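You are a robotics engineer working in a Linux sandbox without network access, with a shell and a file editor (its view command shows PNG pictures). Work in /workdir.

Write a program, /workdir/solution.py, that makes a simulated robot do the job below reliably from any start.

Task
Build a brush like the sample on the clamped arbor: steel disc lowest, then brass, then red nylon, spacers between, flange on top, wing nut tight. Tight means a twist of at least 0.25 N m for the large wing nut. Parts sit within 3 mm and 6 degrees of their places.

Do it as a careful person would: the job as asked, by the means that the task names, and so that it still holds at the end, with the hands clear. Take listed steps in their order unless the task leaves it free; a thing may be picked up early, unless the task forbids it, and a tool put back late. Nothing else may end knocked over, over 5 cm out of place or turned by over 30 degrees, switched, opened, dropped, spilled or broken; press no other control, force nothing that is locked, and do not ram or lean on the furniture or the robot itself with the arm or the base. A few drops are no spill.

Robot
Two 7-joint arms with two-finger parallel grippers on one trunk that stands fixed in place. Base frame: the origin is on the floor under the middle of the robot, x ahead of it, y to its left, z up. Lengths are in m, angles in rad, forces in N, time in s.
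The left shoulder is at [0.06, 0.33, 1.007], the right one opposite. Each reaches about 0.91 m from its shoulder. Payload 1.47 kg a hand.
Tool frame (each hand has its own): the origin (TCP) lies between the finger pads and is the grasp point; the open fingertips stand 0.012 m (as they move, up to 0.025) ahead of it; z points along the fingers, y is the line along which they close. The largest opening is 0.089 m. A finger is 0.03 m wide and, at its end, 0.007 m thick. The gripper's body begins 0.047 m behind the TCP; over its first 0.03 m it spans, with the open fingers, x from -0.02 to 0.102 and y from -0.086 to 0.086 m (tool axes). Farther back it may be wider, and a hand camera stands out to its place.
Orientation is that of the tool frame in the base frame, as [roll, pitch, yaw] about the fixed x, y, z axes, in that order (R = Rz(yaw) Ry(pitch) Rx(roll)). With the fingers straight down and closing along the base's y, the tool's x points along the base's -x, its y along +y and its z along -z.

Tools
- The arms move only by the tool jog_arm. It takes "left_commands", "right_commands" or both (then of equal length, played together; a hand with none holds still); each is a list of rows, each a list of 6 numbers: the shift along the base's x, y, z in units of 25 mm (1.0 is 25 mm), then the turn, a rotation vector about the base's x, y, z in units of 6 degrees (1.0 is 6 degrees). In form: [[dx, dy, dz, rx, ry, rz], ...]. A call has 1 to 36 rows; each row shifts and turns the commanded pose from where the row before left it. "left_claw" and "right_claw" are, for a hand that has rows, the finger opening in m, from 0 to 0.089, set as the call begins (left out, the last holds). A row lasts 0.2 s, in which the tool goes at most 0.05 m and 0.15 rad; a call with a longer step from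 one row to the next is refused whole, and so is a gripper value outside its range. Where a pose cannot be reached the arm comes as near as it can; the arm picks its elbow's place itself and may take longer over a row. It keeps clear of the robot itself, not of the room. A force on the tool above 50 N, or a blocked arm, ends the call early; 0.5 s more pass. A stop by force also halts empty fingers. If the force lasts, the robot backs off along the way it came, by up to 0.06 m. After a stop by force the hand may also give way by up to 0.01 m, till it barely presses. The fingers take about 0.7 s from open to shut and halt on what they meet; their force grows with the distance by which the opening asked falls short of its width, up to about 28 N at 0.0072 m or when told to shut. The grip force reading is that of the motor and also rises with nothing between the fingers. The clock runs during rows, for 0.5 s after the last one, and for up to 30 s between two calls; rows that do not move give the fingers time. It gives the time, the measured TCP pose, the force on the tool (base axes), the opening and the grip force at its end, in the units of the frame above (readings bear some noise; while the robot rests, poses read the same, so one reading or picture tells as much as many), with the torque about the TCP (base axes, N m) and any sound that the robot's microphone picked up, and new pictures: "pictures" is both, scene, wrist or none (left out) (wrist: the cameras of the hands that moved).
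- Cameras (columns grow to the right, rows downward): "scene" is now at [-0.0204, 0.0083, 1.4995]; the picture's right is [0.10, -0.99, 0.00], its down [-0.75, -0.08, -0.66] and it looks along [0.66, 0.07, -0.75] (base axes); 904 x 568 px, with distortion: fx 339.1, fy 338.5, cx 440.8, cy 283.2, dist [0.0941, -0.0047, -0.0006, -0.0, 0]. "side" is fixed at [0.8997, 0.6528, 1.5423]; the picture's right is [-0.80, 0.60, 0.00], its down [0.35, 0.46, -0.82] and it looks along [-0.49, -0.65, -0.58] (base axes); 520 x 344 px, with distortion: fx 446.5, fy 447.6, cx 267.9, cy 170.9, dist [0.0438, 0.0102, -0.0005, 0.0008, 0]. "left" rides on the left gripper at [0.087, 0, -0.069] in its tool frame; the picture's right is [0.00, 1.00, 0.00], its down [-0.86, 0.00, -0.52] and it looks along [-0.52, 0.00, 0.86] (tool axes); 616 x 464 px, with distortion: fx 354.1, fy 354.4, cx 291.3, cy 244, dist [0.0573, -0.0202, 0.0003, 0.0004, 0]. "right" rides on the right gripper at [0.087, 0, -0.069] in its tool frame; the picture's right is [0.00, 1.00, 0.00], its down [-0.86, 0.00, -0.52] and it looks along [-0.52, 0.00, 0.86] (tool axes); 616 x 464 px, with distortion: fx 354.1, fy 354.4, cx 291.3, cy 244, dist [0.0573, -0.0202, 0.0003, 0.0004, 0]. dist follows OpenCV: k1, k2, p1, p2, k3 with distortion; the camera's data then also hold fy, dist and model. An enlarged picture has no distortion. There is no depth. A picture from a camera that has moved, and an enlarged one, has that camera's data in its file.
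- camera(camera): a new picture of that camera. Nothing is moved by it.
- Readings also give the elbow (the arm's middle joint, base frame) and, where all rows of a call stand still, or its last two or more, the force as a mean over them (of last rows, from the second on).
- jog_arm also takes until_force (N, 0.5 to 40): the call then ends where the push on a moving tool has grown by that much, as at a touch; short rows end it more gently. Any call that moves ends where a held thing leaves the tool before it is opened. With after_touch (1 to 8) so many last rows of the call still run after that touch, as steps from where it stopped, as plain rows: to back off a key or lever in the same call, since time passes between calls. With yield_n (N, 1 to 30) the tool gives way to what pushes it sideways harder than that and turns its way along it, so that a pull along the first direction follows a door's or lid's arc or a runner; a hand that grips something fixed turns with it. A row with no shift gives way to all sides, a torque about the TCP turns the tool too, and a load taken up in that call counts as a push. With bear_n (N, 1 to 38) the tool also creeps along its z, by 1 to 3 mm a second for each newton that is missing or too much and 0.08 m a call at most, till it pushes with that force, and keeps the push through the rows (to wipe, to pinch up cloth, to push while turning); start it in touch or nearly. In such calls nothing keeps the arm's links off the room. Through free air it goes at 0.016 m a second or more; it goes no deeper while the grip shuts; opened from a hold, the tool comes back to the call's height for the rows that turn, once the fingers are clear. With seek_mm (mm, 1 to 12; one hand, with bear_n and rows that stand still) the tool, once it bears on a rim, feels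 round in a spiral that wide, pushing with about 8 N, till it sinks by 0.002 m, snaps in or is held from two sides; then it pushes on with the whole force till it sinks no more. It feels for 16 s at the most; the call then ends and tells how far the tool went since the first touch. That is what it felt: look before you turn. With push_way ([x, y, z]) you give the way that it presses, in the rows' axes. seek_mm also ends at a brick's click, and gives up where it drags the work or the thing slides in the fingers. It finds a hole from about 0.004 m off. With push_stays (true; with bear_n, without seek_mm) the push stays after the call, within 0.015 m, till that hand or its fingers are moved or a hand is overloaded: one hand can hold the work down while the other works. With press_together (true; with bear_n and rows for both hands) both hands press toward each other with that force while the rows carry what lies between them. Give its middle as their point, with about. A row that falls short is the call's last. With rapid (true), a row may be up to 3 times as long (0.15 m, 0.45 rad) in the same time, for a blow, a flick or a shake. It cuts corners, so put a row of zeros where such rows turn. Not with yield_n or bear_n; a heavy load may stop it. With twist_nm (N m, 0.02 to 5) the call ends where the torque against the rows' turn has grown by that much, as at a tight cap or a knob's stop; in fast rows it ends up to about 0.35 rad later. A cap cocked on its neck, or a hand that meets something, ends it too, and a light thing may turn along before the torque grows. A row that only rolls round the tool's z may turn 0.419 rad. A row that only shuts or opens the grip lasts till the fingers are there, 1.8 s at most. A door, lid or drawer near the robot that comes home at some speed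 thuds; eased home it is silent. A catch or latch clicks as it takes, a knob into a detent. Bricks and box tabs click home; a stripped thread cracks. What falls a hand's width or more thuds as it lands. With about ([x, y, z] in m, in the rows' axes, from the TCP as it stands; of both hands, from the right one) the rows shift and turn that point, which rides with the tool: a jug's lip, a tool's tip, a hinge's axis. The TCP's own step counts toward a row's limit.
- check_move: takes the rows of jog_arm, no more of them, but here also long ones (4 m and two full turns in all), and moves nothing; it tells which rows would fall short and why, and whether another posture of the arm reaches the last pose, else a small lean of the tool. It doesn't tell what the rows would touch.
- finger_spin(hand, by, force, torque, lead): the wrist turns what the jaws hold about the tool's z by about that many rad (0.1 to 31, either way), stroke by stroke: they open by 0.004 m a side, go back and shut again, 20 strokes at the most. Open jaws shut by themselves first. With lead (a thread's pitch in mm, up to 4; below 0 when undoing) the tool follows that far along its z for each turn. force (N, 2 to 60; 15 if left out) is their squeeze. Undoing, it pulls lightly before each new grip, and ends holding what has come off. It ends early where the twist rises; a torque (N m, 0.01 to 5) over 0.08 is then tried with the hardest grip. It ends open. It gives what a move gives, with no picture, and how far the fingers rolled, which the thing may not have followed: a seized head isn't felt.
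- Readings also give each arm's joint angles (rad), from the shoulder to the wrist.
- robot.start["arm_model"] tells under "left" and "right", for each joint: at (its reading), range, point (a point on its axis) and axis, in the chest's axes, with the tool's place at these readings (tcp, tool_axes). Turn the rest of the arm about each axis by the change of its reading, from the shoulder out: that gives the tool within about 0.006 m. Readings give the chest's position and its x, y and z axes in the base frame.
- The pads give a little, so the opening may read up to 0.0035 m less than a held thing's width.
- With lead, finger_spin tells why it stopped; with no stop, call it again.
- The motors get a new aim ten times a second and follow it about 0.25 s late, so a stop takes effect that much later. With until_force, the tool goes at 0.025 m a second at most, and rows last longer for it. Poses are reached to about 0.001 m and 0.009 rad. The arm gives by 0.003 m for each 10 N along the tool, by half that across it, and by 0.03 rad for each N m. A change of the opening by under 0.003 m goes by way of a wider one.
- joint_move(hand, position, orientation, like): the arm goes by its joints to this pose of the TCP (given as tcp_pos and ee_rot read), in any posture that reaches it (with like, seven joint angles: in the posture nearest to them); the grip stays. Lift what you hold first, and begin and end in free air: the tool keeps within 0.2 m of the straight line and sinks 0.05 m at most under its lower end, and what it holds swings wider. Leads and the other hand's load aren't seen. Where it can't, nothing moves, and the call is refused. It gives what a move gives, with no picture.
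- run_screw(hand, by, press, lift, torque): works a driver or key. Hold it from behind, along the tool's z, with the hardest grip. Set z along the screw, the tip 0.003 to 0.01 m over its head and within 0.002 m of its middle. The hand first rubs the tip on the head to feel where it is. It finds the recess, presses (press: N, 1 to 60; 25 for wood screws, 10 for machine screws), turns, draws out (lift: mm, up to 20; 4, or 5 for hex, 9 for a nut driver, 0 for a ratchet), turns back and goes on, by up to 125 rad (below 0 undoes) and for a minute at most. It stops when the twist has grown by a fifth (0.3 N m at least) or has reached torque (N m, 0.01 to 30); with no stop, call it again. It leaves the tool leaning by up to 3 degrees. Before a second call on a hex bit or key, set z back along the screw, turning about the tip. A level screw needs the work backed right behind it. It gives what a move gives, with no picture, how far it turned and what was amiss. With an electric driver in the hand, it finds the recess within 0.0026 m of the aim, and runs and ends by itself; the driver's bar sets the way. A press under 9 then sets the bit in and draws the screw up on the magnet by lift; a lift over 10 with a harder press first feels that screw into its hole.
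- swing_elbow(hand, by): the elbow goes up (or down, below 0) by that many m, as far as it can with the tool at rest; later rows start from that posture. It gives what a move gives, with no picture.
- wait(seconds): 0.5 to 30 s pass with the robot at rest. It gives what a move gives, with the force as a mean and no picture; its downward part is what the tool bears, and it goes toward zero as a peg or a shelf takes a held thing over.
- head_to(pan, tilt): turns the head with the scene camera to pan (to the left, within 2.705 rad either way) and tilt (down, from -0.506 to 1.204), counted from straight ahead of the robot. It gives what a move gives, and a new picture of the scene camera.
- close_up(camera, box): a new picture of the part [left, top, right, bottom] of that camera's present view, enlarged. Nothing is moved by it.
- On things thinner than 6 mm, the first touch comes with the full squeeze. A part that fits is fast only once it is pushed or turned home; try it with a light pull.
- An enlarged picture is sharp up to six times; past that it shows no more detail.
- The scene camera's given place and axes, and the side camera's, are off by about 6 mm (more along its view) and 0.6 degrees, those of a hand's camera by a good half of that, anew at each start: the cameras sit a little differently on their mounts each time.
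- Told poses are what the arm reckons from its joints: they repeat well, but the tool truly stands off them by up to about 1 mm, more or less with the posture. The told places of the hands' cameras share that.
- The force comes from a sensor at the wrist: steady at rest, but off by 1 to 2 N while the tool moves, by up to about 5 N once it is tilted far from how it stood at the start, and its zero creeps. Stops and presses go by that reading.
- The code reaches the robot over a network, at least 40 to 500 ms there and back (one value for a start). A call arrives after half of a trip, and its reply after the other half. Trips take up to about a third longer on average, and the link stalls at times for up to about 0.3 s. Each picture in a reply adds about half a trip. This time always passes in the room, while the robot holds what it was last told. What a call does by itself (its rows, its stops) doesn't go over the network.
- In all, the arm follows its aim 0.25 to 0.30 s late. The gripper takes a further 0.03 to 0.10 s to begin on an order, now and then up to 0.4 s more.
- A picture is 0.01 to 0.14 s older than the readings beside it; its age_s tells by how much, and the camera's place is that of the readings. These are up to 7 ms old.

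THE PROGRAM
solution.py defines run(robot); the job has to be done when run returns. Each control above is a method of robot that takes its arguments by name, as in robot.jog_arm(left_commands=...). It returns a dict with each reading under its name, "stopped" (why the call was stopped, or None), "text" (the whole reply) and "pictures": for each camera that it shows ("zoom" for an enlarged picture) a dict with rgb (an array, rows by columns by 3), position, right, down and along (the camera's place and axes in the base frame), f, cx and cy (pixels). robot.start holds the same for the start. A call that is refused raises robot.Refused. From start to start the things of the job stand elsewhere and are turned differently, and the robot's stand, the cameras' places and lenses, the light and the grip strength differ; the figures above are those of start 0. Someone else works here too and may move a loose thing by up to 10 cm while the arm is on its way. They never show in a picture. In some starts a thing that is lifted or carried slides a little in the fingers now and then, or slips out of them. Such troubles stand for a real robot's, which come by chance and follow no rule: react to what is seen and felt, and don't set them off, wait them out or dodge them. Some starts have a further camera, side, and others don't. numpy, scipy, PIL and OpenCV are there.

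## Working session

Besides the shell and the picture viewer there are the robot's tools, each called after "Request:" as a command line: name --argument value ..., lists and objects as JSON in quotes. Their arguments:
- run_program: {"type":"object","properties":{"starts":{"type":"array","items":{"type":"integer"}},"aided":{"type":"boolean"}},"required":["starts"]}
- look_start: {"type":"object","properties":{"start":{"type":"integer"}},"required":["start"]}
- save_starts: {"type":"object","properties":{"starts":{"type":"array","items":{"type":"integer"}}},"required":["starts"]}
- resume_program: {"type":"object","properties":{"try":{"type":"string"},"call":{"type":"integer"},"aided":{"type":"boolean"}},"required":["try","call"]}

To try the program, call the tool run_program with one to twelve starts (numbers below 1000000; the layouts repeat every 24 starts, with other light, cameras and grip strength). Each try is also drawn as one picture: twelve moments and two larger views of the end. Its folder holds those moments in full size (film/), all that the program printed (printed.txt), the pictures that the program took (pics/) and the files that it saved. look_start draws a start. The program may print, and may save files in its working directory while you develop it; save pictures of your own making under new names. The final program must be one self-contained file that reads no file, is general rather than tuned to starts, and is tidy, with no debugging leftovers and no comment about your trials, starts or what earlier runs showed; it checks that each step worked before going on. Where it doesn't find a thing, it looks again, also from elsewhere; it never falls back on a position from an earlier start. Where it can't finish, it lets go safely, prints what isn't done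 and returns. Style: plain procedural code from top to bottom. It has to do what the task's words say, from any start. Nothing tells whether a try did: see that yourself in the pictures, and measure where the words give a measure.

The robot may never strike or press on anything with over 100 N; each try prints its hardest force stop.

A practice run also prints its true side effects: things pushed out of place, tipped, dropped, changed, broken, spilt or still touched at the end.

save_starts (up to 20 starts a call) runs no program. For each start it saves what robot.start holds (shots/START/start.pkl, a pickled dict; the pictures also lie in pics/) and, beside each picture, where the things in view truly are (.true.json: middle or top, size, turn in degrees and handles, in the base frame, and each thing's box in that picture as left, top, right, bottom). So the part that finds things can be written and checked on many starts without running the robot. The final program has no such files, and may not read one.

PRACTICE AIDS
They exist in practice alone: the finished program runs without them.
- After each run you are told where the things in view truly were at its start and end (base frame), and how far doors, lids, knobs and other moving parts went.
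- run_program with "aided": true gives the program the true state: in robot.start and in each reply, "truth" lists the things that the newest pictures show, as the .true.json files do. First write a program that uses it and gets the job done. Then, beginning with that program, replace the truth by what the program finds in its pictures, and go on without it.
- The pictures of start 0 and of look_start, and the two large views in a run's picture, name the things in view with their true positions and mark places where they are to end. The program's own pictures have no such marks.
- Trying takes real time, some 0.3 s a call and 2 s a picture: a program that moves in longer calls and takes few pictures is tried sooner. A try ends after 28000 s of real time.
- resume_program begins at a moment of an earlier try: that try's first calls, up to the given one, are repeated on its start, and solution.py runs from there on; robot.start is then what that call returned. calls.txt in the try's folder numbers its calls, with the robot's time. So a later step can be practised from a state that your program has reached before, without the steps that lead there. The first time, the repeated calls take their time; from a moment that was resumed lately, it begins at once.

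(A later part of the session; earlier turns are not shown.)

Request:
run_program --starts '[1200,1201,1202,1203,1204,1205,1206,1207,1208,1209,1210,1211]'

```text
start 1200: the program ran to its end; ended at 688 s after 320 calls; force stops 0; side effects: none; picture: runs/035_start1200/film.png
truly, at the start (base frame, m): steel brush disc middle [0.479, -0.029, 0.855], turned -123.0 degrees; arbor spacer middle [0.475, -0.191, 0.854], turned -98.0 degrees; brass brush disc middle [0.593, 0.186, 0.855], turned -115.0 degrees; arbor spacer middle [0.469, 0.062, 0.854], turned -167.0 degrees; nylon brush disc middle [0.626, 0.055, 0.855], turned -12.0 degrees; clamping flange middle [0.578, -0.128, 0.854], turned -118.0 degrees; large wing nut middle [0.447, -0.138, 0.861], turned -74.0 degrees; mounted brush sample middle [0.558, -0.318, 0.915], turned -76.0 degrees
truly, at the end (base frame, m): steel brush disc middle [0.595, -0.06, 0.905], turned -149.0 degrees; arbor spacer middle [0.595, -0.06, 0.914], turned -101.0 degrees; brass brush disc middle [0.595, -0.06, 0.924], turned -127.0 degrees; arbor spacer middle [0.595, -0.06, 0.933], turned 160.0 degrees; nylon brush disc middle [0.595, -0.06, 0.943], turned -49.0 degrees; clamping flange middle [0.595, -0.06, 0.952], turned -23.0 degrees; large wing nut middle [0.595, -0.06, 0.967], turned -84.0 degrees; mounted brush sample middle [0.558, -0.318, 0.915], turned -76.0 degrees
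truly, parts that move: wire wheel switch turns from 0 (shut) to 35 (open) degrees: -0 at the start, -0 to -0 on the way, -0 at the end; wire wheel turns from 0 (shut) to 360 (open) degrees: 0 at the start, 0 to 0 on the way, 0 at the end
Setback: the steel part no longer lies flat under the hand
The brush is built and its wing nut is tight.

start 1201: the program ran to its end; ended at 1032 s after 420 calls; force stops 0; side effects: none; picture: runs/035_start1201/film.png
truly, at the start (base frame, m): steel brush disc middle [0.569, 0.124, 0.855], turned -81.0 degrees; arbor spacer middle [0.638, -0.165, 0.854], turned -106.0 degrees; brass brush disc middle [0.614, 0.234, 0.855], turned -93.0 degrees; arbor spacer middle [0.673, 0.057, 0.854], turned -99.0 degrees; nylon brush disc middle [0.673, 0.136, 0.855], turned -110.0 degrees; clamping flange middle [0.647, -0.115, 0.854], turned -76.0 degrees; large wing nut middle [0.568, -0.057, 0.861], turned -83.0 degrees
truly, at the end (base frame, m): steel brush disc middle [0.645, -0.01, 0.905], turned -89.0 degrees; arbor spacer middle [0.645, -0.01, 0.914], turned 44.0 degrees; brass brush disc middle [0.645, -0.01, 0.924], turned -72.0 degrees; arbor spacer middle [0.645, -0.01, 0.933], turned -128.0 degrees; nylon brush disc middle [0.645, -0.01, 0.943], turned -70.0 degrees; clamping flange middle [0.645, -0.01, 0.952], turned 140.0 degrees; large wing nut middle [0.645, -0.01, 0.967], turned -7.0 degrees
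truly, parts that move: wire wheel switch turns from 0 (shut) to 35 (open) degrees: -0 at the start, -0 to -0 on the way, -0 at the end; wire wheel turns from 0 (shut) to 360 (open) degrees: 0 at the start, 0 to 0 on the way, 0 at the end
Setback: the steel part slipped out of the fingers
Setback: the nylon part slipped out of the fingers
The brush is built and its wing nut is tight.

start 1202: the program ran to its end; ended at 750 s after 336 calls; force stops 0; side effects: none; picture: runs/035_start1202/film.png
truly, at the start (base frame, m): steel brush disc middle [0.423, 0.046, 0.855], turned -97.0 degrees; arbor spacer middle [0.488, -0.109, 0.854], turned -62.0 degrees; brass brush disc middle [0.478, 0.193, 0.855], turned 1.0 degrees; arbor spacer middle [0.373, 0.128, 0.854], turned -84.0 degrees; nylon brush disc middle [0.629, 0.009, 0.855], turned -88.0 degrees; clamping flange middle [0.459, -0.175, 0.854], turned -3.0 degrees; large wing nut middle [0.377, -0.189, 0.861], turned -64.0 degrees; mounted brush sample middle [0.525, -0.262, 0.915], turned -97.0 degrees; safety goggles middle [0.63, -0.12, 0.887], turned -90.0 degrees; steel bar middle [0.59, 0.18, 0.856], turned -90.0 degrees; steel bar middle [0.64, 0.18, 0.856], turned -87.0 degrees; tape measure middle [0.63, 0.4, 0.883], turned -70.0 degrees
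truly, at the end (base frame, m): steel brush disc middle [0.495, -0.01, 0.905], turned -107.0 degrees; arbor spacer middle [0.495, -0.01, 0.933], turned 38.0 degrees; brass brush disc middle [0.495, -0.01, 0.924], turned 5.0 degrees; arbor spacer middle [0.495, -0.011, 0.914], turned -121.0 degrees; nylon brush disc middle [0.495, -0.01, 0.943], turned 173.0 degrees; clamping flange middle [0.495, -0.01, 0.952], turned 46.0 degrees; large wing nut middle [0.495, -0.01, 0.967], turned -81.0 degrees; mounted brush sample middle [0.525, -0.262, 0.915], turned -97.0 degrees
truly, parts that move: wire wheel switch turns from 0 (shut) to 35 (open) degrees: -0 at the start, -0 to -0 on the way, -0 at the end; wire wheel turns from 0 (shut) to 360 (open) degrees: 0 at the start, 0 to 0 on the way, 0 at the end
Setback: the steel part no longer lies flat under the hand
Setback: the brass part slipped out of the fingers
The brush is built and its wing nut is tight.

start 1203: the program ran to its end; ended at 954 s after 399 calls; force stops 0; side effects: none; picture: runs/035_start1203/film.png
truly, at the start (base frame, m): steel brush disc middle [0.533, -0.049, 0.855], turned -115.0 degrees; arbor spacer middle [0.517, -0.113, 0.854], turned -100.0 degrees; brass brush disc middle [0.675, 0.096, 0.855], turned -115.0 degrees; arbor spacer middle [0.572, 0.063, 0.854], turned -111.0 degrees; nylon brush disc middle [0.63, -0.033, 0.855], turned -74.0 degrees; clamping flange middle [0.643, -0.232, 0.854], turned -99.0 degrees; large wing nut middle [0.558, -0.261, 0.861], turned -124.0 degrees
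truly, at the end (base frame, m): steel brush disc middle [0.645, -0.11, 0.905], turned -123.0 degrees; arbor spacer middle [0.645, -0.11, 0.914], turned -121.0 degrees; brass brush disc middle [0.645, -0.11, 0.924], turned -98.0 degrees; arbor spacer middle [0.645, -0.11, 0.933], turned -99.0 degrees; nylon brush disc middle [0.645, -0.11, 0.943], turned 180.0 degrees; clamping flange middle [0.645, -0.11, 0.952], turned 128.0 degrees; large wing nut middle [0.645, -0.11, 0.967], turned 149.0 degrees
truly, parts that move: wire wheel switch turns from 0 (shut) to 35 (open) degrees: -0 at the start, -0 to -0 on the way, -0 at the end; wire wheel turns from 0 (shut) to 360 (open) degrees: 0 at the start, 0 to 0 on the way, 0 at the end
Setback: stopped in row 18 (right hand): the held thing left the tool; the commanded pose is now the measured one
Setback: the spacer part no longer lies flat under the hand
Setback: stopped in row 9 (right hand): the held thing left the tool; the commanded pose is now the measured one
The brush is built and its wing nut is tight.

start 1204: the program ran to its end; ended at 661 s after 299 calls; force stops 0; side effects: none; picture: runs/035_start1204/film.png
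truly, at the start (base frame, m): steel brush disc middle [0.469, -0.05, 0.855], turned -72.0 degrees; arbor spacer middle [0.497, -0.246, 0.854], turned -52.0 degrees; brass brush disc middle [0.604, 0.122, 0.855], turned -57.0 degrees; arbor spacer middle [0.535, 0.154, 0.854], turned 107.0 degrees; nylon brush disc middle [0.632, -0.007, 0.855], turned -89.0 degrees; clamping flange middle [0.582, -0.208, 0.854], turned -64.0 degrees; large wing nut middle [0.476, -0.324, 0.861], turned -88.0 degrees
truly, at the end (base frame, m): steel brush disc middle [0.595, -0.11, 0.905], turned -40.0 degrees; arbor spacer middle [0.595, -0.11, 0.933], turned 35.0 degrees; brass brush disc middle [0.595, -0.11, 0.924], turned -29.0 degrees; arbor spacer middle [0.595, -0.11, 0.914], turned 140.0 degrees; nylon brush disc middle [0.595, -0.11, 0.943], turned -176.0 degrees; clamping flange middle [0.595, -0.11, 0.952], turned 180.0 degrees; large wing nut middle [0.595, -0.11, 0.967], turned 172.0 degrees; mounted brush sample middle [0.589, -0.379, 0.915], turned -83.0 degrees
truly, parts that move: wire wheel switch turns from 0 (shut) to 35 (open) degrees: -0 at the start, -0 to -0 on the way, -0 at the end; wire wheel turns from 0 (shut) to 360 (open) degrees: 0 at the start, 0 to 0 on the way, 0 at the end
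The brush is built and its wing nut is tight.

start 1205: the program ran to its end; ended at 717 s after 318 calls; force stops 0; side effects: none; picture: runs/035_start1205/film.png
truly, at the start (base frame, m): steel brush disc middle [0.422, -0.031, 0.855], turned -96.0 degrees; arbor spacer middle [0.404, -0.2, 0.854], turned -78.0 degrees; brass brush disc middle [0.571, 0.12, 0.855], turned -105.0 degrees; arbor spacer middle [0.541, 0.033, 0.854], turned -102.0 degrees; nylon brush disc middle [0.629, -0.077, 0.855], turned 162.0 degrees; clamping flange middle [0.455, -0.118, 0.854], turned -115.0 degrees; large wing nut middle [0.426, -0.31, 0.861], turned -107.0 degrees; mounted brush sample middle [0.622, -0.361, 0.915], turned -96.0 degrees; safety goggles middle [0.68, -0.22, 0.887], turned -90.0 degrees; steel bar middle [0.64, 0.08, 0.856], turned -90.0 degrees
truly, at the end (base frame, m): steel brush disc middle [0.545, -0.11, 0.905], turned -71.0 degrees; arbor spacer middle [0.545, -0.11, 0.933], turned -52.0 degrees; brass brush disc middle [0.545, -0.11, 0.924], turned -86.0 degrees; arbor spacer middle [0.545, -0.11, 0.914], turned -121.0 degrees; nylon brush disc middle [0.545, -0.11, 0.943], turned -71.0 degrees; clamping flange middle [0.545, -0.11, 0.952], turned 127.0 degrees; large wing nut middle [0.545, -0.11, 0.967], turned -24.0 degrees; mounted brush sample middle [0.622, -0.361, 0.915], turned -96.0 degrees
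truly, parts that move: wire wheel switch turns from 0 (shut) to 35 (open) degrees: -0 at the start, -0 to -0 on the way, -0 at the end; wire wheel turns from 0 (shut) to 360 (open) degrees: 0 at the start, 0 to 0 on the way, 0 at the end
Setback: the nylon part no longer lies flat under the hand
Setback: the hand met something on its way down to the nylon part
The brush is built and its wing nut is tight.

start 1206: the program ran to its end; ended at 739 s after 343 calls; force stops 0; side effects: none; picture: runs/035_start1206/film.png
truly, at the start (base frame, m): steel brush disc middle [0.437, 0.047, 0.855], turned -175.0 degrees; arbor spacer middle [0.487, -0.072, 0.854], turned -100.0 degrees; brass brush disc middle [0.561, 0.301, 0.855], turned -69.0 degrees; arbor spacer middle [0.431, 0.237, 0.854], turned -124.0 degrees; nylon brush disc middle [0.517, 0.197, 0.855], turned -170.0 degrees; clamping flange middle [0.55, 0.001, 0.854], turned -80.0 degrees; large wing nut middle [0.418, -0.052, 0.861], turned -83.0 degrees; mounted brush sample middle [0.441, -0.175, 0.915], turned -111.0 degrees
truly, at the end (base frame, m): steel brush disc middle [0.545, 0.09, 0.905], turned 172.0 degrees; arbor spacer middle [0.545, 0.089, 0.914], turned -98.0 degrees; brass brush disc middle [0.545, 0.09, 0.924], turned -110.0 degrees; arbor spacer middle [0.545, 0.09, 0.933], turned -144.0 degrees; nylon brush disc middle [0.545, 0.09, 0.943], turned -174.0 degrees; clamping flange middle [0.545, 0.09, 0.952], turned -72.0 degrees; large wing nut middle [0.545, 0.09, 0.967], turned 83.0 degrees; mounted brush sample middle [0.441, -0.175, 0.915], turned -111.0 degrees
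truly, parts that move: wire wheel switch turns from 0 (shut) to 35 (open) degrees: -0 at the start, -0 to -0 on the way, -0 at the end; wire wheel turns from 0 (shut) to 360 (open) degrees: 0 at the start, 0 to 0 on the way, 0 at the end
Setback: the nylon part no longer lies flat under the hand
The brush is built and its wing nut is tight.

start 1207: the program ran to its end; ended at 788 s after 345 calls; force stops 0; side effects: none; picture: runs/035_start1207/film.png
truly, at the start (base frame, m): steel brush disc middle [0.536, 0.008, 0.855], turned -79.0 degrees; arbor spacer middle [0.57, -0.179, 0.854], turned -75.0 degrees; brass brush disc middle [0.615, 0.21, 0.855], turned -66.0 degrees; arbor spacer middle [0.566, 0.12, 0.854], turned -108.0 degrees; nylon brush disc middle [0.499, 0.101, 0.855], turned -71.0 degrees; clamping flange middle [0.586, -0.124, 0.854], turned -47.0 degrees; large wing nut middle [0.457, -0.059, 0.861], turned 77.0 degrees; mounted brush sample middle [0.651, -0.263, 0.915], turned -91.0 degrees; safety goggles middle [0.73, -0.12, 0.887], turned -90.0 degrees
truly, at the end (base frame, m): steel brush disc middle [0.595, -0.01, 0.905], turned 76.0 degrees; arbor spacer middle [0.595, -0.011, 0.933], turned 162.0 degrees; brass brush disc middle [0.595, -0.01, 0.924], turned -62.0 degrees; arbor spacer middle [0.595, -0.01, 0.914], turned -145.0 degrees; nylon brush disc middle [0.595, -0.01, 0.943], turned -81.0 degrees; clamping flange middle [0.595, -0.01, 0.952], turned 75.0 degrees; large wing nut middle [0.595, -0.01, 0.967], turned 109.0 degrees
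truly, parts that move: wire wheel switch turns from 0 (shut) to 35 (open) degrees: -0 at the start, -0 to -0 on the way, -0 at the end; wire wheel turns from 0 (shut) to 360 (open) degrees: 0 at the start, 0 to 0 on the way, 0 at the end
Setback: the steel part no longer lies flat under the hand
The brush is built and its wing nut is tight.

start 1208: the program ran to its end; ended at 919 s after 366 calls; force stops 0; side effects: none; picture: runs/035_start1208/film.png
truly, at the start (base frame, m): steel brush disc middle [0.429, -0.058, 0.855], turned -93.0 degrees; arbor spacer middle [0.412, -0.115, 0.854], turned 100.0 degrees; brass brush disc middle [0.562, 0.179, 0.855], turned -98.0 degrees; arbor spacer middle [0.464, 0.041, 0.854], turned -50.0 degrees; nylon brush disc middle [0.576, 0.025, 0.855], turned -117.0 degrees; clamping flange middle [0.558, -0.202, 0.854], turned -55.0 degrees; large wing nut middle [0.484, -0.272, 0.861], turned -48.0 degrees; mounted brush sample middle [0.587, -0.313, 0.915], turned -106.0 degrees
truly, at the end (base frame, m): steel brush disc middle [0.545, -0.06, 0.905], turned 166.0 degrees; arbor spacer middle [0.545, -0.06, 0.914], turned 53.0 degrees; brass brush disc middle [0.545, -0.06, 0.924], turned -98.0 degrees; arbor spacer middle [0.545, -0.06, 0.933], turned -4.0 degrees; nylon brush disc middle [0.545, -0.06, 0.943], turned -180.0 degrees; clamping flange middle [0.545, -0.06, 0.952], turned 174.0 degrees; large wing nut middle [0.545, -0.06, 0.967], turned 159.0 degrees; mounted brush sample middle [0.587, -0.313, 0.915], turned -106.0 degrees
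truly, parts that move: wire wheel switch turns from 0 (shut) to 35 (open) degrees: -0 at the start, -0 to -0 on the way, -0 at the end; wire wheel turns from 0 (shut) to 360 (open) degrees: 0 at the start, 0 to 0 on the way, 0 at the end
Setback: the spacer part no longer lies flat under the hand
Setback: the flange part slipped out of the fingers
The brush is built and its wing nut is tight.

start 1209: the program ran to its end; ended at 919 s after 386 calls; force stops 0; side effects: none; picture: runs/035_start1209/film.png
truly, at the start (base frame, m): steel brush disc middle [0.55, 0.012, 0.855], turned -74.0 degrees; arbor spacer middle [0.489, -0.062, 0.854], turned -97.0 degrees; brass brush disc middle [0.677, 0.191, 0.855], turned -85.0 degrees; arbor spacer middle [0.486, 0.13, 0.854], turned -92.0 degrees; nylon brush disc middle [0.675, 0.067, 0.855], turned -120.0 degrees; clamping flange middle [0.614, -0.103, 0.854], turned 174.0 degrees; large wing nut middle [0.536, -0.229, 0.861], turned 180.0 degrees
truly, at the end (base frame, m): steel brush disc middle [0.645, -0.01, 0.905], turned -167.0 degrees; arbor spacer middle [0.645, -0.01, 0.914], turned -160.0 degrees; brass brush disc middle [0.645, -0.01, 0.924], turned -60.0 degrees; arbor spacer middle [0.645, -0.01, 0.933], turned 171.0 degrees; nylon brush disc middle [0.645, -0.01, 0.943], turned 138.0 degrees; clamping flange middle [0.645, -0.01, 0.952], turned -52.0 degrees; large wing nut middle [0.645, -0.01, 0.967], turned 152.0 degrees
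truly, parts that move: wire wheel switch turns from 0 (shut) to 35 (open) degrees: -0 at the start, -0 to -0 on the way, -0 at the end; wire wheel turns from 0 (shut) to 360 (open) degrees: 0 at the start, 0 to 0 on the way, 0 at the end
The brush is built and its wing nut is tight.

start 1210: the program ran to its end; ended at 735 s after 319 calls; force stops 0; side effects: none; picture: runs/035_start1210/film.png
truly, at the start (base frame, m): steel brush disc middle [0.35, 0.42, 0.855], turned -51.0 degrees; arbor spacer middle [0.522, 0.35, 0.854], turned -46.0 degrees; brass brush disc middle [0.298, 0.606, 0.855], turned 50.0 degrees; arbor spacer middle [0.382, 0.586, 0.854], turned -124.0 degrees; nylon brush disc middle [0.482, 0.529, 0.855], turned -45.0 degrees; clamping flange middle [0.454, 0.367, 0.854], turned -30.0 degrees; large wing nut middle [0.434, 0.277, 0.861], turned 72.0 degrees; steel bar middle [0.396, 0.651, 0.856], turned -45.0 degrees; steel bar middle [0.431, 0.686, 0.856], turned -42.0 degrees; safety goggles middle [0.636, 0.467, 0.887], turned -45.0 degrees; mounted brush sample middle [0.579, 0.308, 0.915], turned -45.0 degrees; wire wheel middle [0.635, 0.708, 0.98], turned to 0.0 degrees (shut 0.0, open 360.0); wire wheel switch middle [0.64, 0.586, 0.885], turned to -0.0 degrees (shut 0.0, open 35.0)
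truly, at the end (base frame, m): steel brush disc middle [0.463, 0.449, 0.905], turned -82.0 degrees; arbor spacer middle [0.463, 0.449, 0.933], turned -161.0 degrees; brass brush disc middle [0.463, 0.449, 0.924], turned 38.0 degrees; arbor spacer middle [0.464, 0.449, 0.914], turned -160.0 degrees; nylon brush disc middle [0.463, 0.449, 0.943], turned -121.0 degrees; clamping flange middle [0.463, 0.449, 0.952], turned 124.0 degrees; large wing nut middle [0.463, 0.449, 0.967], turned 179.0 degrees; steel bar middle [0.396, 0.651, 0.856], turned -45.0 degrees; mounted brush sample middle [0.579, 0.308, 0.915], turned -45.0 degrees; safety goggles middle [0.636, 0.467, 0.887], turned -45.0 degrees; steel bar middle [0.431, 0.686, 0.856], turned -42.0 degrees
truly, parts that move: wire wheel turns from 0 (shut) to 360 (open) degrees: 0 at the start, 0 to 0 on the way, 0 at the end; wire wheel switch turns from 0 (shut) to 35 (open) degrees: -0 at the start, -0 to -0 on the way, -0 at the end
The brush is built and its wing nut is tight.

start 1211: the program ran to its end; ended at 653 s after 297 calls; force stops 0; side effects: none; picture: runs/035_start1211/film.png
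truly, at the start (base frame, m): steel brush disc middle [0.455, 0.07, 0.855], turned -72.0 degrees; arbor spacer middle [0.437, -0.076, 0.854], turned -59.0 degrees; brass brush disc middle [0.528, 0.287, 0.855], turned 75.0 degrees; arbor spacer middle [0.46, 0.172, 0.854], turned -97.0 degrees; nylon brush disc middle [0.566, 0.183, 0.855], turned -68.0 degrees; clamping flange middle [0.557, -0.091, 0.854], turned 94.0 degrees; large wing nut middle [0.538, -0.15, 0.861], turned 104.0 degrees; mounted brush sample middle [0.457, -0.227, 0.915], turned -65.0 degrees
truly, at the end (base frame, m): steel brush disc middle [0.545, 0.039, 0.905], turned -50.0 degrees; arbor spacer middle [0.545, 0.04, 0.933], turned -79.0 degrees; brass brush disc middle [0.545, 0.039, 0.924], turned 68.0 degrees; arbor spacer middle [0.545, 0.04, 0.914], turned -101.0 degrees; nylon brush disc middle [0.545, 0.04, 0.943], turned -94.0 degrees; clamping flange middle [0.545, 0.04, 0.952], turned -143.0 degrees; large wing nut middle [0.545, 0.04, 0.967], turned 108.0 degrees; mounted brush sample middle [0.457, -0.227, 0.915], turned -65.0 degrees
truly, parts that move: wire wheel switch turns from 0 (shut) to 35 (open) degrees: -0 at the start, -0 to -0 on the way, -0 at the end; wire wheel turns from 0 (shut) to 360 (open) degrees: 0 at the start, 0 to 0 on the way, 0 at the end
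The brush is built and its wing nut is tight.
```

Request:
run_program --starts '[1212,1213,1214,1215,1216,1217,1218,1219,1220,1221,1222,1223]'

```text
start 1212: the program ran to its end; ended at 918 s after 387 calls; force stops 0; side effects: none; picture: runs/036_start1212/film.png
truly, at the start (base frame, m): steel brush disc middle [0.49, 0.178, 0.855], turned -57.0 degrees; arbor spacer middle [0.536, 0.102, 0.854], turned 133.0 degrees; brass brush disc middle [0.628, 0.316, 0.855], turned -109.0 degrees; arbor spacer middle [0.461, 0.254, 0.854], turned -75.0 degrees; nylon brush disc middle [0.695, 0.134, 0.855], turned -97.0 degrees; clamping flange middle [0.562, 0.029, 0.854], turned -74.0 degrees; large wing nut middle [0.576, -0.113, 0.861], turned -62.0 degrees
truly, at the end (base frame, m): steel brush disc middle [0.595, 0.09, 0.905], turned -81.0 degrees; arbor spacer middle [0.595, 0.09, 0.933], turned 49.0 degrees; brass brush disc middle [0.595, 0.09, 0.924], turned -129.0 degrees; arbor spacer middle [0.595, 0.09, 0.914], turned -97.0 degrees; nylon brush disc middle [0.595, 0.09, 0.943], turned 159.0 degrees; clamping flange middle [0.595, 0.09, 0.952], turned 43.0 degrees; large wing nut middle [0.595, 0.09, 0.967], turned 96.0 degrees
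truly, parts that move: wire wheel switch turns from 0 (shut) to 35 (open) degrees: -0 at the start, -0 to -0 on the way, -0 at the end; wire wheel turns from 0 (shut) to 360 (open) degrees: 0 at the start, 0 to 0 on the way, 0 at the end
Setback: the nut part slipped out of the fingers
The brush is built and its wing nut is tight.

start 1213: the program ran to its end; ended at 738 s after 334 calls; force stops 0; side effects: none; picture: runs/036_start1213/film.png
truly, at the start (base frame, m): steel brush disc middle [0.432, 0.053, 0.855], turned -107.0 degrees; arbor spacer middle [0.493, -0.139, 0.854], turned -80.0 degrees; brass brush disc middle [0.509, 0.234, 0.855], turned -92.0 degrees; arbor spacer middle [0.585, 0.226, 0.854], turned 2.0 degrees; nylon brush disc middle [0.574, 0.115, 0.855], turned 87.0 degrees; clamping flange middle [0.496, -0.053, 0.854], turned -84.0 degrees; large wing nut middle [0.477, -0.225, 0.861], turned -57.0 degrees; safety goggles middle [0.68, -0.12, 0.887], turned -90.0 degrees; mounted brush sample middle [0.635, -0.269, 0.915], turned -113.0 degrees; steel bar middle [0.64, 0.18, 0.856], turned -90.0 degrees
truly, at the end (base frame, m): steel brush disc middle [0.545, -0.01, 0.905], turned -130.0 degrees; arbor spacer middle [0.545, -0.01, 0.933], turned -49.0 degrees; brass brush disc middle [0.545, -0.01, 0.924], turned -96.0 degrees; arbor spacer middle [0.545, -0.01, 0.914], turned -20.0 degrees; nylon brush disc middle [0.545, -0.01, 0.943], turned 59.0 degrees; clamping flange middle [0.545, -0.01, 0.952], turned 71.0 degrees; large wing nut middle [0.545, -0.01, 0.967], turned -83.0 degrees
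truly, parts that move: wire wheel switch turns from 0 (shut) to 35 (open) degrees: -0 at the start, -0 to -0 on the way, -0 at the end; wire wheel turns from 0 (shut) to 360 (open) degrees: 0 at the start, 0 to 0 on the way, 0 at the end
Setback: the nut part no longer lies flat under the hand
The brush is built and its wing nut is tight.

start 1214: the program ran to its end; ended at 968 s after 390 calls; force stops 0; side effects: none; picture: runs/036_start1214/film.png
truly, at the start (base frame, m): steel brush disc middle [0.385, 0.18, 0.855], turned -59.0 degrees; arbor spacer middle [0.418, -0.047, 0.854], turned -78.0 degrees; brass brush disc middle [0.512, 0.315, 0.855], turned 11.0 degrees; arbor spacer middle [0.433, 0.299, 0.854], turned -65.0 degrees; nylon brush disc middle [0.473, 0.185, 0.855], turned -80.0 degrees; clamping flange middle [0.364, 0.075, 0.854], turned -59.0 degrees; large wing nut middle [0.483, -0.152, 0.861], turned -1.0 degrees; mounted brush sample middle [0.394, -0.176, 0.915], turned -82.0 degrees; steel bar middle [0.59, 0.28, 0.856], turned -90.0 degrees; steel bar middle [0.64, 0.28, 0.856], turned -87.0 degrees
truly, at the end (base frame, m): steel brush disc middle [0.495, 0.09, 0.905], turned -80.0 degrees; arbor spacer middle [0.495, 0.09, 0.933], turned -82.0 degrees; brass brush disc middle [0.495, 0.09, 0.924], turned 8.0 degrees; arbor spacer middle [0.495, 0.09, 0.914], turned -94.0 degrees; nylon brush disc middle [0.495, 0.09, 0.943], turned 156.0 degrees; clamping flange middle [0.495, 0.09, 0.952], turned -176.0 degrees; large wing nut middle [0.495, 0.09, 0.967], turned 102.0 degrees; mounted brush sample middle [0.394, -0.176, 0.915], turned -82.0 degrees
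truly, parts that move: wire wheel switch turns from 0 (shut) to 35 (open) degrees: -0 at the start, -0 to -0 on the way, -0 at the end; wire wheel turns from 0 (shut) to 360 (open) degrees: 0 at the start, 0 to 0 on the way, 0 at the end
Setback: the nut part no longer lies flat under the hand
The brush is built and its wing nut is tight.

start 1215: the program ran to its end; ended at 737 s after 321 calls; force stops 0; side effects: none; picture: runs/036_start1215/film.png
truly, at the start (base frame, m): steel brush disc middle [0.408, -0.073, 0.855], turned -115.0 degrees; arbor spacer middle [0.474, -0.169, 0.854], turned -154.0 degrees; brass brush disc middle [0.578, 0.092, 0.855], turned -85.0 degrees; arbor spacer middle [0.456, 0.069, 0.854], turned -152.0 degrees; nylon brush disc middle [0.555, -0.032, 0.855], turned -79.0 degrees; clamping flange middle [0.494, -0.254, 0.854], turned -116.0 degrees; large wing nut middle [0.397, -0.239, 0.861], turned -83.0 degrees; safety goggles middle [0.68, -0.22, 0.887], turned -90.0 degrees; mounted brush sample middle [0.593, -0.37, 0.915], turned -110.0 degrees
truly, at the end (base frame, m): steel brush disc middle [0.545, -0.11, 0.905], turned -84.0 degrees; arbor spacer middle [0.545, -0.11, 0.914], turned -139.0 degrees; brass brush disc middle [0.545, -0.11, 0.924], turned -58.0 degrees; arbor spacer middle [0.545, -0.11, 0.933], turned -172.0 degrees; nylon brush disc middle [0.545, -0.11, 0.943], turned -147.0 degrees; clamping flange middle [0.545, -0.11, 0.952], turned 130.0 degrees; large wing nut middle [0.545, -0.11, 0.967], turned -16.0 degrees; mounted brush sample middle [0.593, -0.37, 0.915], turned -110.0 degrees
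truly, parts that move: wire wheel switch turns from 0 (shut) to 35 (open) degrees: -0 at the start, -0 to -0 on the way, -0 at the end; wire wheel turns from 0 (shut) to 360 (open) degrees: 0 at the start, 0 to 0 on the way, 0 at the end
Setback: the steel part slipped out of the fingers
The brush is built and its wing nut is tight.

start 1216: the program ran to its end; ended at 802 s after 361 calls; force stops 0; side effects: none; picture: runs/036_start1216/film.png
truly, at the start (base frame, m): steel brush disc middle [0.41, 0.024, 0.855], turned -80.0 degrees; arbor spacer middle [0.465, -0.18, 0.854], turned -105.0 degrees; brass brush disc middle [0.498, 0.14, 0.855], turned -107.0 degrees; arbor spacer middle [0.359, 0.155, 0.854], turned -89.0 degrees; nylon brush disc middle [0.587, -0.036, 0.855], turned -54.0 degrees; clamping flange middle [0.42, -0.086, 0.854], turned -12.0 degrees; large wing nut middle [0.5, -0.288, 0.861], turned -80.0 degrees; mounted brush sample middle [0.425, -0.322, 0.915], turned -96.0 degrees; safety goggles middle [0.63, -0.17, 0.887], turned -90.0 degrees
truly, at the end (base frame, m): steel brush disc middle [0.495, -0.06, 0.905], turned -28.0 degrees; arbor spacer middle [0.495, -0.06, 0.933], turned -22.0 degrees; brass brush disc middle [0.495, -0.06, 0.924], turned -55.0 degrees; arbor spacer middle [0.495, -0.06, 0.914], turned -55.0 degrees; nylon brush disc middle [0.495, -0.06, 0.943], turned -165.0 degrees; clamping flange middle [0.495, -0.06, 0.952], turned -79.0 degrees; large wing nut middle [0.495, -0.06, 0.967], turned 1.0 degrees; mounted brush sample middle [0.425, -0.322, 0.915], turned -96.0 degrees
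truly, parts that move: wire wheel switch turns from 0 (shut) to 35 (open) degrees: -0 at the start, -0 to -0 on the way, -0 at the end; wire wheel turns from 0 (shut) to 360 (open) degrees: 0 at the start, 0 to 0 on the way, 0 at the end
Setback: the nut part slipped out of the fingers
The brush is built and its wing nut is tight.

start 1217: the program ran to its end; ended at 891 s after 392 calls; force stops 0; side effects: none; picture: runs/036_start1217/film.png
truly, at the start (base frame, m): steel brush disc middle [0.4, 0.14, 0.855], turned -98.0 degrees; arbor spacer middle [0.411, -0.089, 0.854], turned -105.0 degrees; brass brush disc middle [0.478, 0.281, 0.855], turned 89.0 degrees; arbor spacer middle [0.369, 0.205, 0.854], turned -125.0 degrees; nylon brush disc middle [0.482, 0.149, 0.855], turned -85.0 degrees; clamping flange middle [0.51, -0.047, 0.854], turned -126.0 degrees; large wing nut middle [0.36, -0.15, 0.861], turned -105.0 degrees; mounted brush sample middle [0.483, -0.15, 0.915], turned -95.0 degrees; steel bar middle [0.59, 0.23, 0.856], turned -90.0 degrees
truly, at the end (base frame, m): steel brush disc middle [0.495, 0.04, 0.905], turned -110.0 degrees; arbor spacer middle [0.495, 0.04, 0.933], turned 40.0 degrees; brass brush disc middle [0.495, 0.04, 0.924], turned 65.0 degrees; arbor spacer middle [0.495, 0.04, 0.914], turned -162.0 degrees; nylon brush disc middle [0.495, 0.04, 0.943], turned -76.0 degrees; clamping flange middle [0.495, 0.04, 0.952], turned -138.0 degrees; large wing nut middle [0.495, 0.04, 0.967], turned -42.0 degrees; tape measure middle [0.63, 0.45, 0.883], turned -70.0 degrees
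truly, parts that move: wire wheel switch turns from 0 (shut) to 35 (open) degrees: -0 at the start, -0 to -0 on the way, -0 at the end; wire wheel turns from 0 (shut) to 360 (open) degrees: 0 at the start, 0 to 0 on the way, 0 at the end
Setback: the steel part slipped out of the fingers
Setback: the steel part slipped out of the fingers
Setback: the steel part slipped out of the fingers
Setback: stopped in row 12 (left hand): the held thing left the tool; the commanded pose is now the measured one
Setback: the nut part slipped out of the fingers
The brush is built and its wing nut is tight.

start 1218: the program ran to its end; ended at 900 s after 374 calls; force stops 0; side effects: none; picture: runs/036_start1218/film.png
truly, at the start (base frame, m): steel brush disc middle [0.614, 0.165, 0.855], turned -120.0 degrees; arbor spacer middle [0.564, -0.031, 0.854], turned -86.0 degrees; brass brush disc middle [0.691, 0.314, 0.855], turned -103.0 degrees; arbor spacer middle [0.584, 0.318, 0.854], turned -15.0 degrees; nylon brush disc middle [0.702, 0.194, 0.855], turned 75.0 degrees; clamping flange middle [0.685, -0.039, 0.854], turned -73.0 degrees; large wing nut middle [0.626, 0.049, 0.861], turned -96.0 degrees
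truly, at the end (base frame, m): steel brush disc middle [0.695, 0.089, 0.905], turned -122.0 degrees; arbor spacer middle [0.695, 0.09, 0.914], turned -107.0 degrees; brass brush disc middle [0.695, 0.09, 0.924], turned -125.0 degrees; arbor spacer middle [0.695, 0.09, 0.933], turned -35.0 degrees; nylon brush disc middle [0.695, 0.09, 0.943], turned 106.0 degrees; clamping flange middle [0.695, 0.09, 0.952], turned -106.0 degrees; large wing nut middle [0.695, 0.09, 0.967], turned -71.0 degrees
truly, parts that move: wire wheel switch turns from 0 (shut) to 35 (open) degrees: -0 at the start, -0 to -0 on the way, -0 at the end; wire wheel turns from 0 (shut) to 360 (open) degrees: 0 at the start, 0 to 0 on the way, 0 at the end
Setback: stopped in row 7 (left hand): the held thing left the tool; the commanded pose is now the measured one
The brush is built and its wing nut is tight.

start 1219: the program ran to its end; ended at 780 s after 321 calls; force stops 0; side effects: none; picture: runs/036_start1219/film.png
truly, at the start (base frame, m): steel brush disc middle [0.446, 0.133, 0.855], turned -59.0 degrees; arbor spacer middle [0.435, -0.013, 0.854], turned -57.0 degrees; brass brush disc middle [0.5, 0.335, 0.855], turned -85.0 degrees; arbor spacer middle [0.462, 0.228, 0.854], turned 2.0 degrees; nylon brush disc middle [0.547, 0.203, 0.855], turned -108.0 degrees; clamping flange middle [0.647, 0.109, 0.854], turned 170.0 degrees; large wing nut middle [0.48, -0.084, 0.861], turned -65.0 degrees; mounted brush sample middle [0.491, -0.169, 0.915], turned -99.0 degrees; safety goggles middle [0.68, -0.02, 0.887], turned -90.0 degrees
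truly, at the end (base frame, m): steel brush disc middle [0.545, 0.09, 0.905], turned -25.0 degrees; arbor spacer middle [0.545, 0.09, 0.933], turned -78.0 degrees; brass brush disc middle [0.545, 0.09, 0.924], turned -78.0 degrees; arbor spacer middle [0.545, 0.09, 0.914], turned 5.0 degrees; nylon brush disc middle [0.545, 0.09, 0.943], turned -78.0 degrees; clamping flange middle [0.545, 0.09, 0.952], turned 95.0 degrees; large wing nut middle [0.545, 0.09, 0.967], turned -83.0 degrees
truly, parts that move: wire wheel switch turns from 0 (shut) to 35 (open) degrees: -0 at the start, -0 to -0 on the way, -0 at the end; wire wheel turns from 0 (shut) to 360 (open) degrees: 0 at the start, 0 to 0 on the way, 0 at the end
Setback: the spacer part no longer lies flat under the hand
The brush is built and its wing nut is tight.

start 1220: the program ran to its end; ended at 749 s after 312 calls; force stops 0; side effects: none; picture: runs/036_start1220/film.png
truly, at the start (base frame, m): steel brush disc middle [0.399, -0.014, 0.855], turned -94.0 degrees; arbor spacer middle [0.402, -0.136, 0.854], turned 87.0 degrees; brass brush disc middle [0.517, 0.203, 0.855], turned -64.0 degrees; arbor spacer middle [0.387, 0.213, 0.854], turned -79.0 degrees; nylon brush disc middle [0.503, 0.073, 0.855], turned -106.0 degrees; clamping flange middle [0.479, -0.134, 0.854], turned -65.0 degrees; large wing nut middle [0.422, -0.222, 0.861], turned -102.0 degrees; steel bar middle [0.59, 0.18, 0.856], turned -90.0 degrees; mounted brush sample middle [0.498, -0.275, 0.915], turned -89.0 degrees; steel bar middle [0.64, 0.18, 0.856], turned -87.0 degrees; safety goggles middle [0.63, -0.12, 0.887], turned -90.0 degrees
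truly, at the end (base frame, m): steel brush disc middle [0.495, -0.01, 0.905], turned -112.0 degrees; arbor spacer middle [0.495, -0.01, 0.914], turned 61.0 degrees; brass brush disc middle [0.495, -0.01, 0.924], turned -93.0 degrees; arbor spacer middle [0.495, -0.01, 0.933], turned -114.0 degrees; nylon brush disc middle [0.495, -0.01, 0.943], turned 126.0 degrees; clamping flange middle [0.495, -0.01, 0.952], turned 72.0 degrees; large wing nut middle [0.495, -0.01, 0.967], turned 58.0 degrees; mounted brush sample middle [0.498, -0.275, 0.915], turned -89.0 degrees
truly, parts that move: wire wheel switch turns from 0 (shut) to 35 (open) degrees: -0 at the start, -0 to -0 on the way, -0 at the end; wire wheel turns from 0 (shut) to 360 (open) degrees: 0 at the start, 0 to 0 on the way, 0 at the end
The brush is built and its wing nut is tight.

start 1221: the program ran to its end; ended at 749 s after 307 calls; force stops 0; side effects: none; picture: runs/036_start1221/film.png
truly, at the start (base frame, m): steel brush disc middle [0.528, -0.006, 0.855], turned -80.0 degrees; arbor spacer middle [0.515, -0.086, 0.854], turned -62.0 degrees; brass brush disc middle [0.613, 0.187, 0.855], turned -95.0 degrees; arbor spacer middle [0.537, 0.219, 0.854], turned -102.0 degrees; nylon brush disc middle [0.526, 0.105, 0.855], turned -55.0 degrees; clamping flange middle [0.601, -0.119, 0.854], turned -171.0 degrees; large wing nut middle [0.447, -0.071, 0.861], turned -61.0 degrees; mounted brush sample middle [0.6, -0.271, 0.915], turned -115.0 degrees
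truly, at the end (base frame, m): steel brush disc middle [0.595, -0.011, 0.905], turned 77.0 degrees; arbor spacer middle [0.595, -0.01, 0.914], turned -101.0 degrees; brass brush disc middle [0.595, -0.01, 0.924], turned -107.0 degrees; arbor spacer middle [0.595, -0.01, 0.933], turned -118.0 degrees; nylon brush disc middle [0.595, -0.011, 0.943], turned -64.0 degrees; clamping flange middle [0.595, -0.01, 0.952], turned -13.0 degrees; large wing nut middle [0.595, -0.01, 0.967], turned -65.0 degrees
truly, parts that move: wire wheel switch turns from 0 (shut) to 35 (open) degrees: -0 at the start, -0 to -0 on the way, -0 at the end; wire wheel turns from 0 (shut) to 360 (open) degrees: 0 at the start, 0 to 0 on the way, 0 at the end
The brush is built and its wing nut is tight.

start 1222: the program ran to its end; ended at 869 s after 383 calls; force stops 0; side effects: none; picture: runs/036_start1222/film.png
truly, at the start (base frame, m): steel brush disc middle [0.582, -0.098, 0.855], turned -118.0 degrees; arbor spacer middle [0.491, -0.168, 0.854], turned -120.0 degrees; brass brush disc middle [0.662, 0.118, 0.855], turned -105.0 degrees; arbor spacer middle [0.618, 0.055, 0.854], turned -85.0 degrees; nylon brush disc middle [0.601, -0.017, 0.855], turned -83.0 degrees; clamping flange middle [0.624, -0.183, 0.854], turned -86.0 degrees; large wing nut middle [0.554, -0.265, 0.861], turned 18.0 degrees; mounted brush sample middle [0.567, -0.346, 0.915], turned -67.0 degrees
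truly, at the end (base frame, m): steel brush disc middle [0.645, -0.11, 0.905], turned -115.0 degrees; arbor spacer middle [0.645, -0.11, 0.933], turned -122.0 degrees; brass brush disc middle [0.645, -0.11, 0.924], turned -81.0 degrees; arbor spacer middle [0.645, -0.11, 0.914], turned -126.0 degrees; nylon brush disc middle [0.645, -0.11, 0.943], turned -172.0 degrees; clamping flange middle [0.645, -0.11, 0.952], turned 68.0 degrees; large wing nut middle [0.645, -0.11, 0.967], turned -34.0 degrees; mounted brush sample middle [0.567, -0.346, 0.915], turned -67.0 degrees
truly, parts that move: wire wheel switch turns from 0 (shut) to 35 (open) degrees: -0 at the start, -0 to -0 on the way, -0 at the end; wire wheel turns from 0 (shut) to 360 (open) degrees: 0 at the start, 0 to 0 on the way, 0 at the end
Setback: the brass part slipped out of the fingers
The brush is built and its wing nut is tight.

start 1223: the program ran to its end; ended at 785 s after 352 calls; force stops 0; side effects: none; picture: runs/036_start1223/film.png
truly, at the start (base frame, m): steel brush disc middle [0.415, -0.12, 0.855], turned -125.0 degrees; arbor spacer middle [0.4, -0.216, 0.854], turned -118.0 degrees; brass brush disc middle [0.571, 0.103, 0.855], turned -91.0 degrees; arbor spacer middle [0.396, -0.014, 0.854], turned -65.0 degrees; nylon brush disc middle [0.528, -0.002, 0.855], turned 178.0 degrees; clamping flange middle [0.552, -0.239, 0.854], turned -59.0 degrees; large wing nut middle [0.475, -0.289, 0.861], turned -85.0 degrees
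truly, at the end (base frame, m): steel brush disc middle [0.545, -0.11, 0.905], turned -65.0 degrees; arbor spacer middle [0.545, -0.11, 0.933], turned -78.0 degrees; brass brush disc middle [0.545, -0.11, 0.924], turned 43.0 degrees; arbor spacer middle [0.545, -0.11, 0.914], turned 153.0 degrees; nylon brush disc middle [0.545, -0.11, 0.943], turned 128.0 degrees; clamping flange middle [0.545, -0.11, 0.952], turned 170.0 degrees; large wing nut middle [0.545, -0.11, 0.967], turned -27.0 degrees; mounted brush sample middle [0.621, -0.365, 0.915], turned -115.0 degrees
truly, parts that move: wire wheel switch turns from 0 (shut) to 35 (open) degrees: -0 at the start, -0 to -0 on the way, -0 at the end; wire wheel turns from 0 (shut) to 360 (open) degrees: 0 at the start, 0 to 0 on the way, 0 at the end
Setback: the steel part no longer lies flat under the hand
Setback: stopped in row 12 (right hand): the held thing left the tool; the commanded pose is now the measured one
The brush is built and its wing nut is tight.
```

View /workdir/runs/035_start1205/film.png

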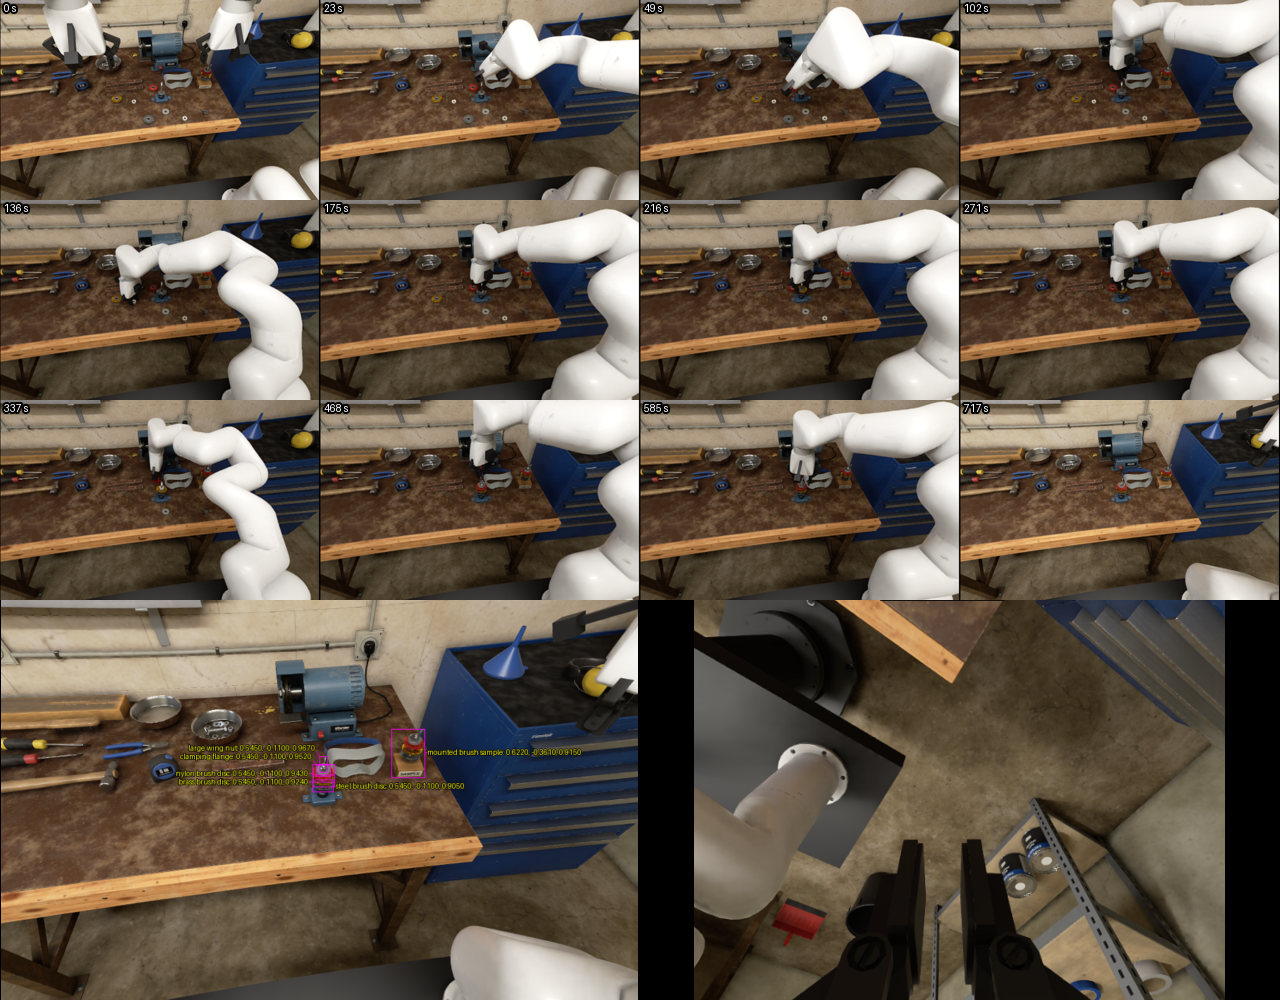

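```bash
cd /workdir && md5sum solution.py final_v1.py; for p in "slipped out\|left the tool" "no longer lies flat" "met something" "Not done" "brush is built"; do echo "$p: $(grep -l "$p" runs/03[56]_*/printed.txt | wc -l) tries, $(cat runs/03[56]_*/printed.txt | grep -c "$p") times"; done
python3 - <<'E'
import glob,cv2,numpy as np
ims=[]
for d in sorted(glob.glob('runs/03[56]_*')):
    f=sorted(glob.glob(d+'/pics/*.png'))[-1]
    im=cv2.imread(f); c=cv2.resize(im[140:360,185:405],(220,220)); cv2.putText(c,d[-4:],(3,14),0,.5,(0,255,255),1); ims.append(c)
cv2.imwrite('pics/ends.png',np.vstack([np.hstack(ims[i:i+6]) for i in range(0,24,6)]))
E
```

```text
49da202f62428f5f72bdd2740f8faf32  solution.py
49da202f62428f5f72bdd2740f8faf32  final_v1.py
slipped out\|left the tool: 11 tries, 17 times
no longer lies flat: 11 tries, 11 times
met something: 1 tries, 1 times
Not done: 0 tries, 0 times
brush is built: 24 tries, 24 times
```

View /workdir/pics/ends.png

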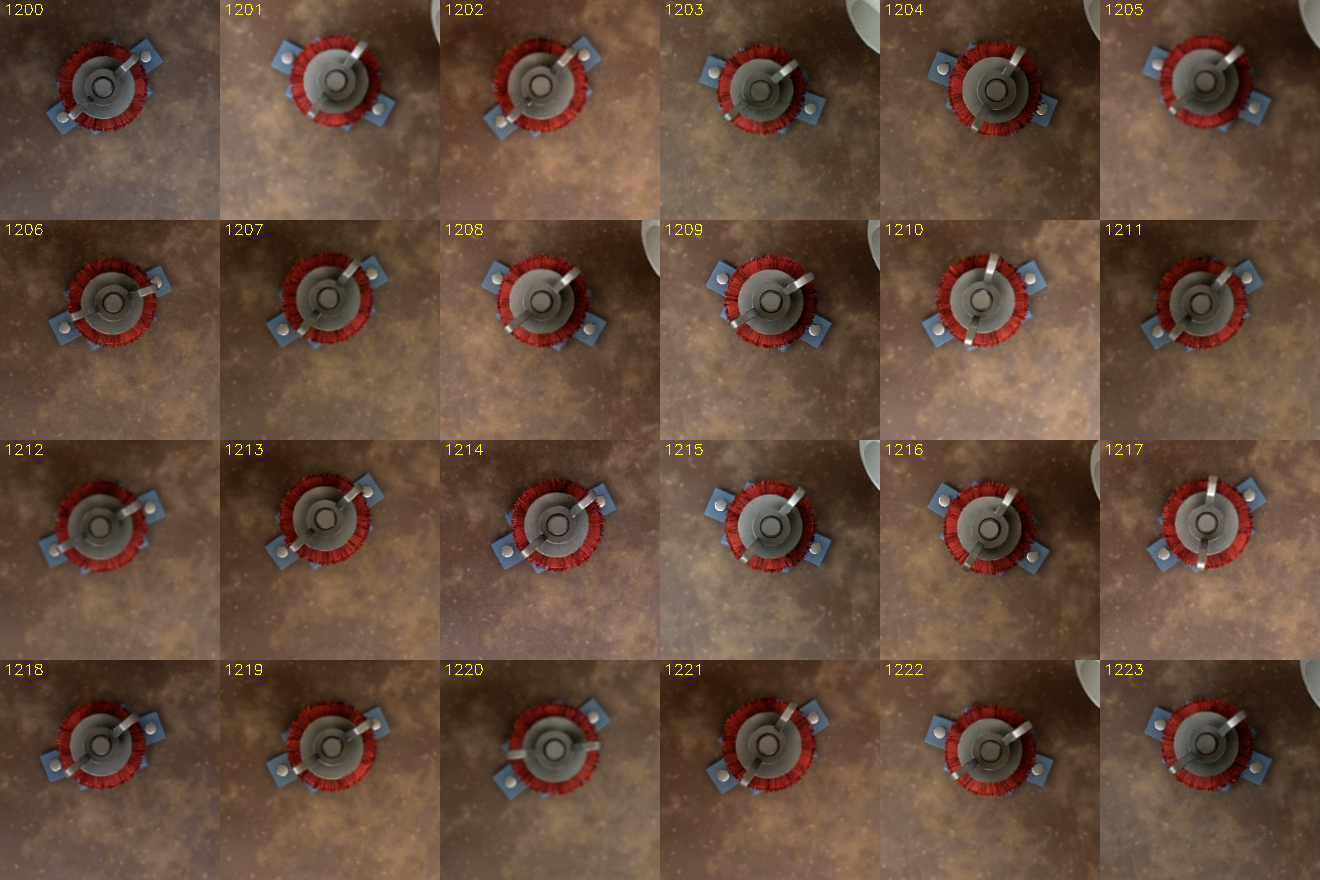

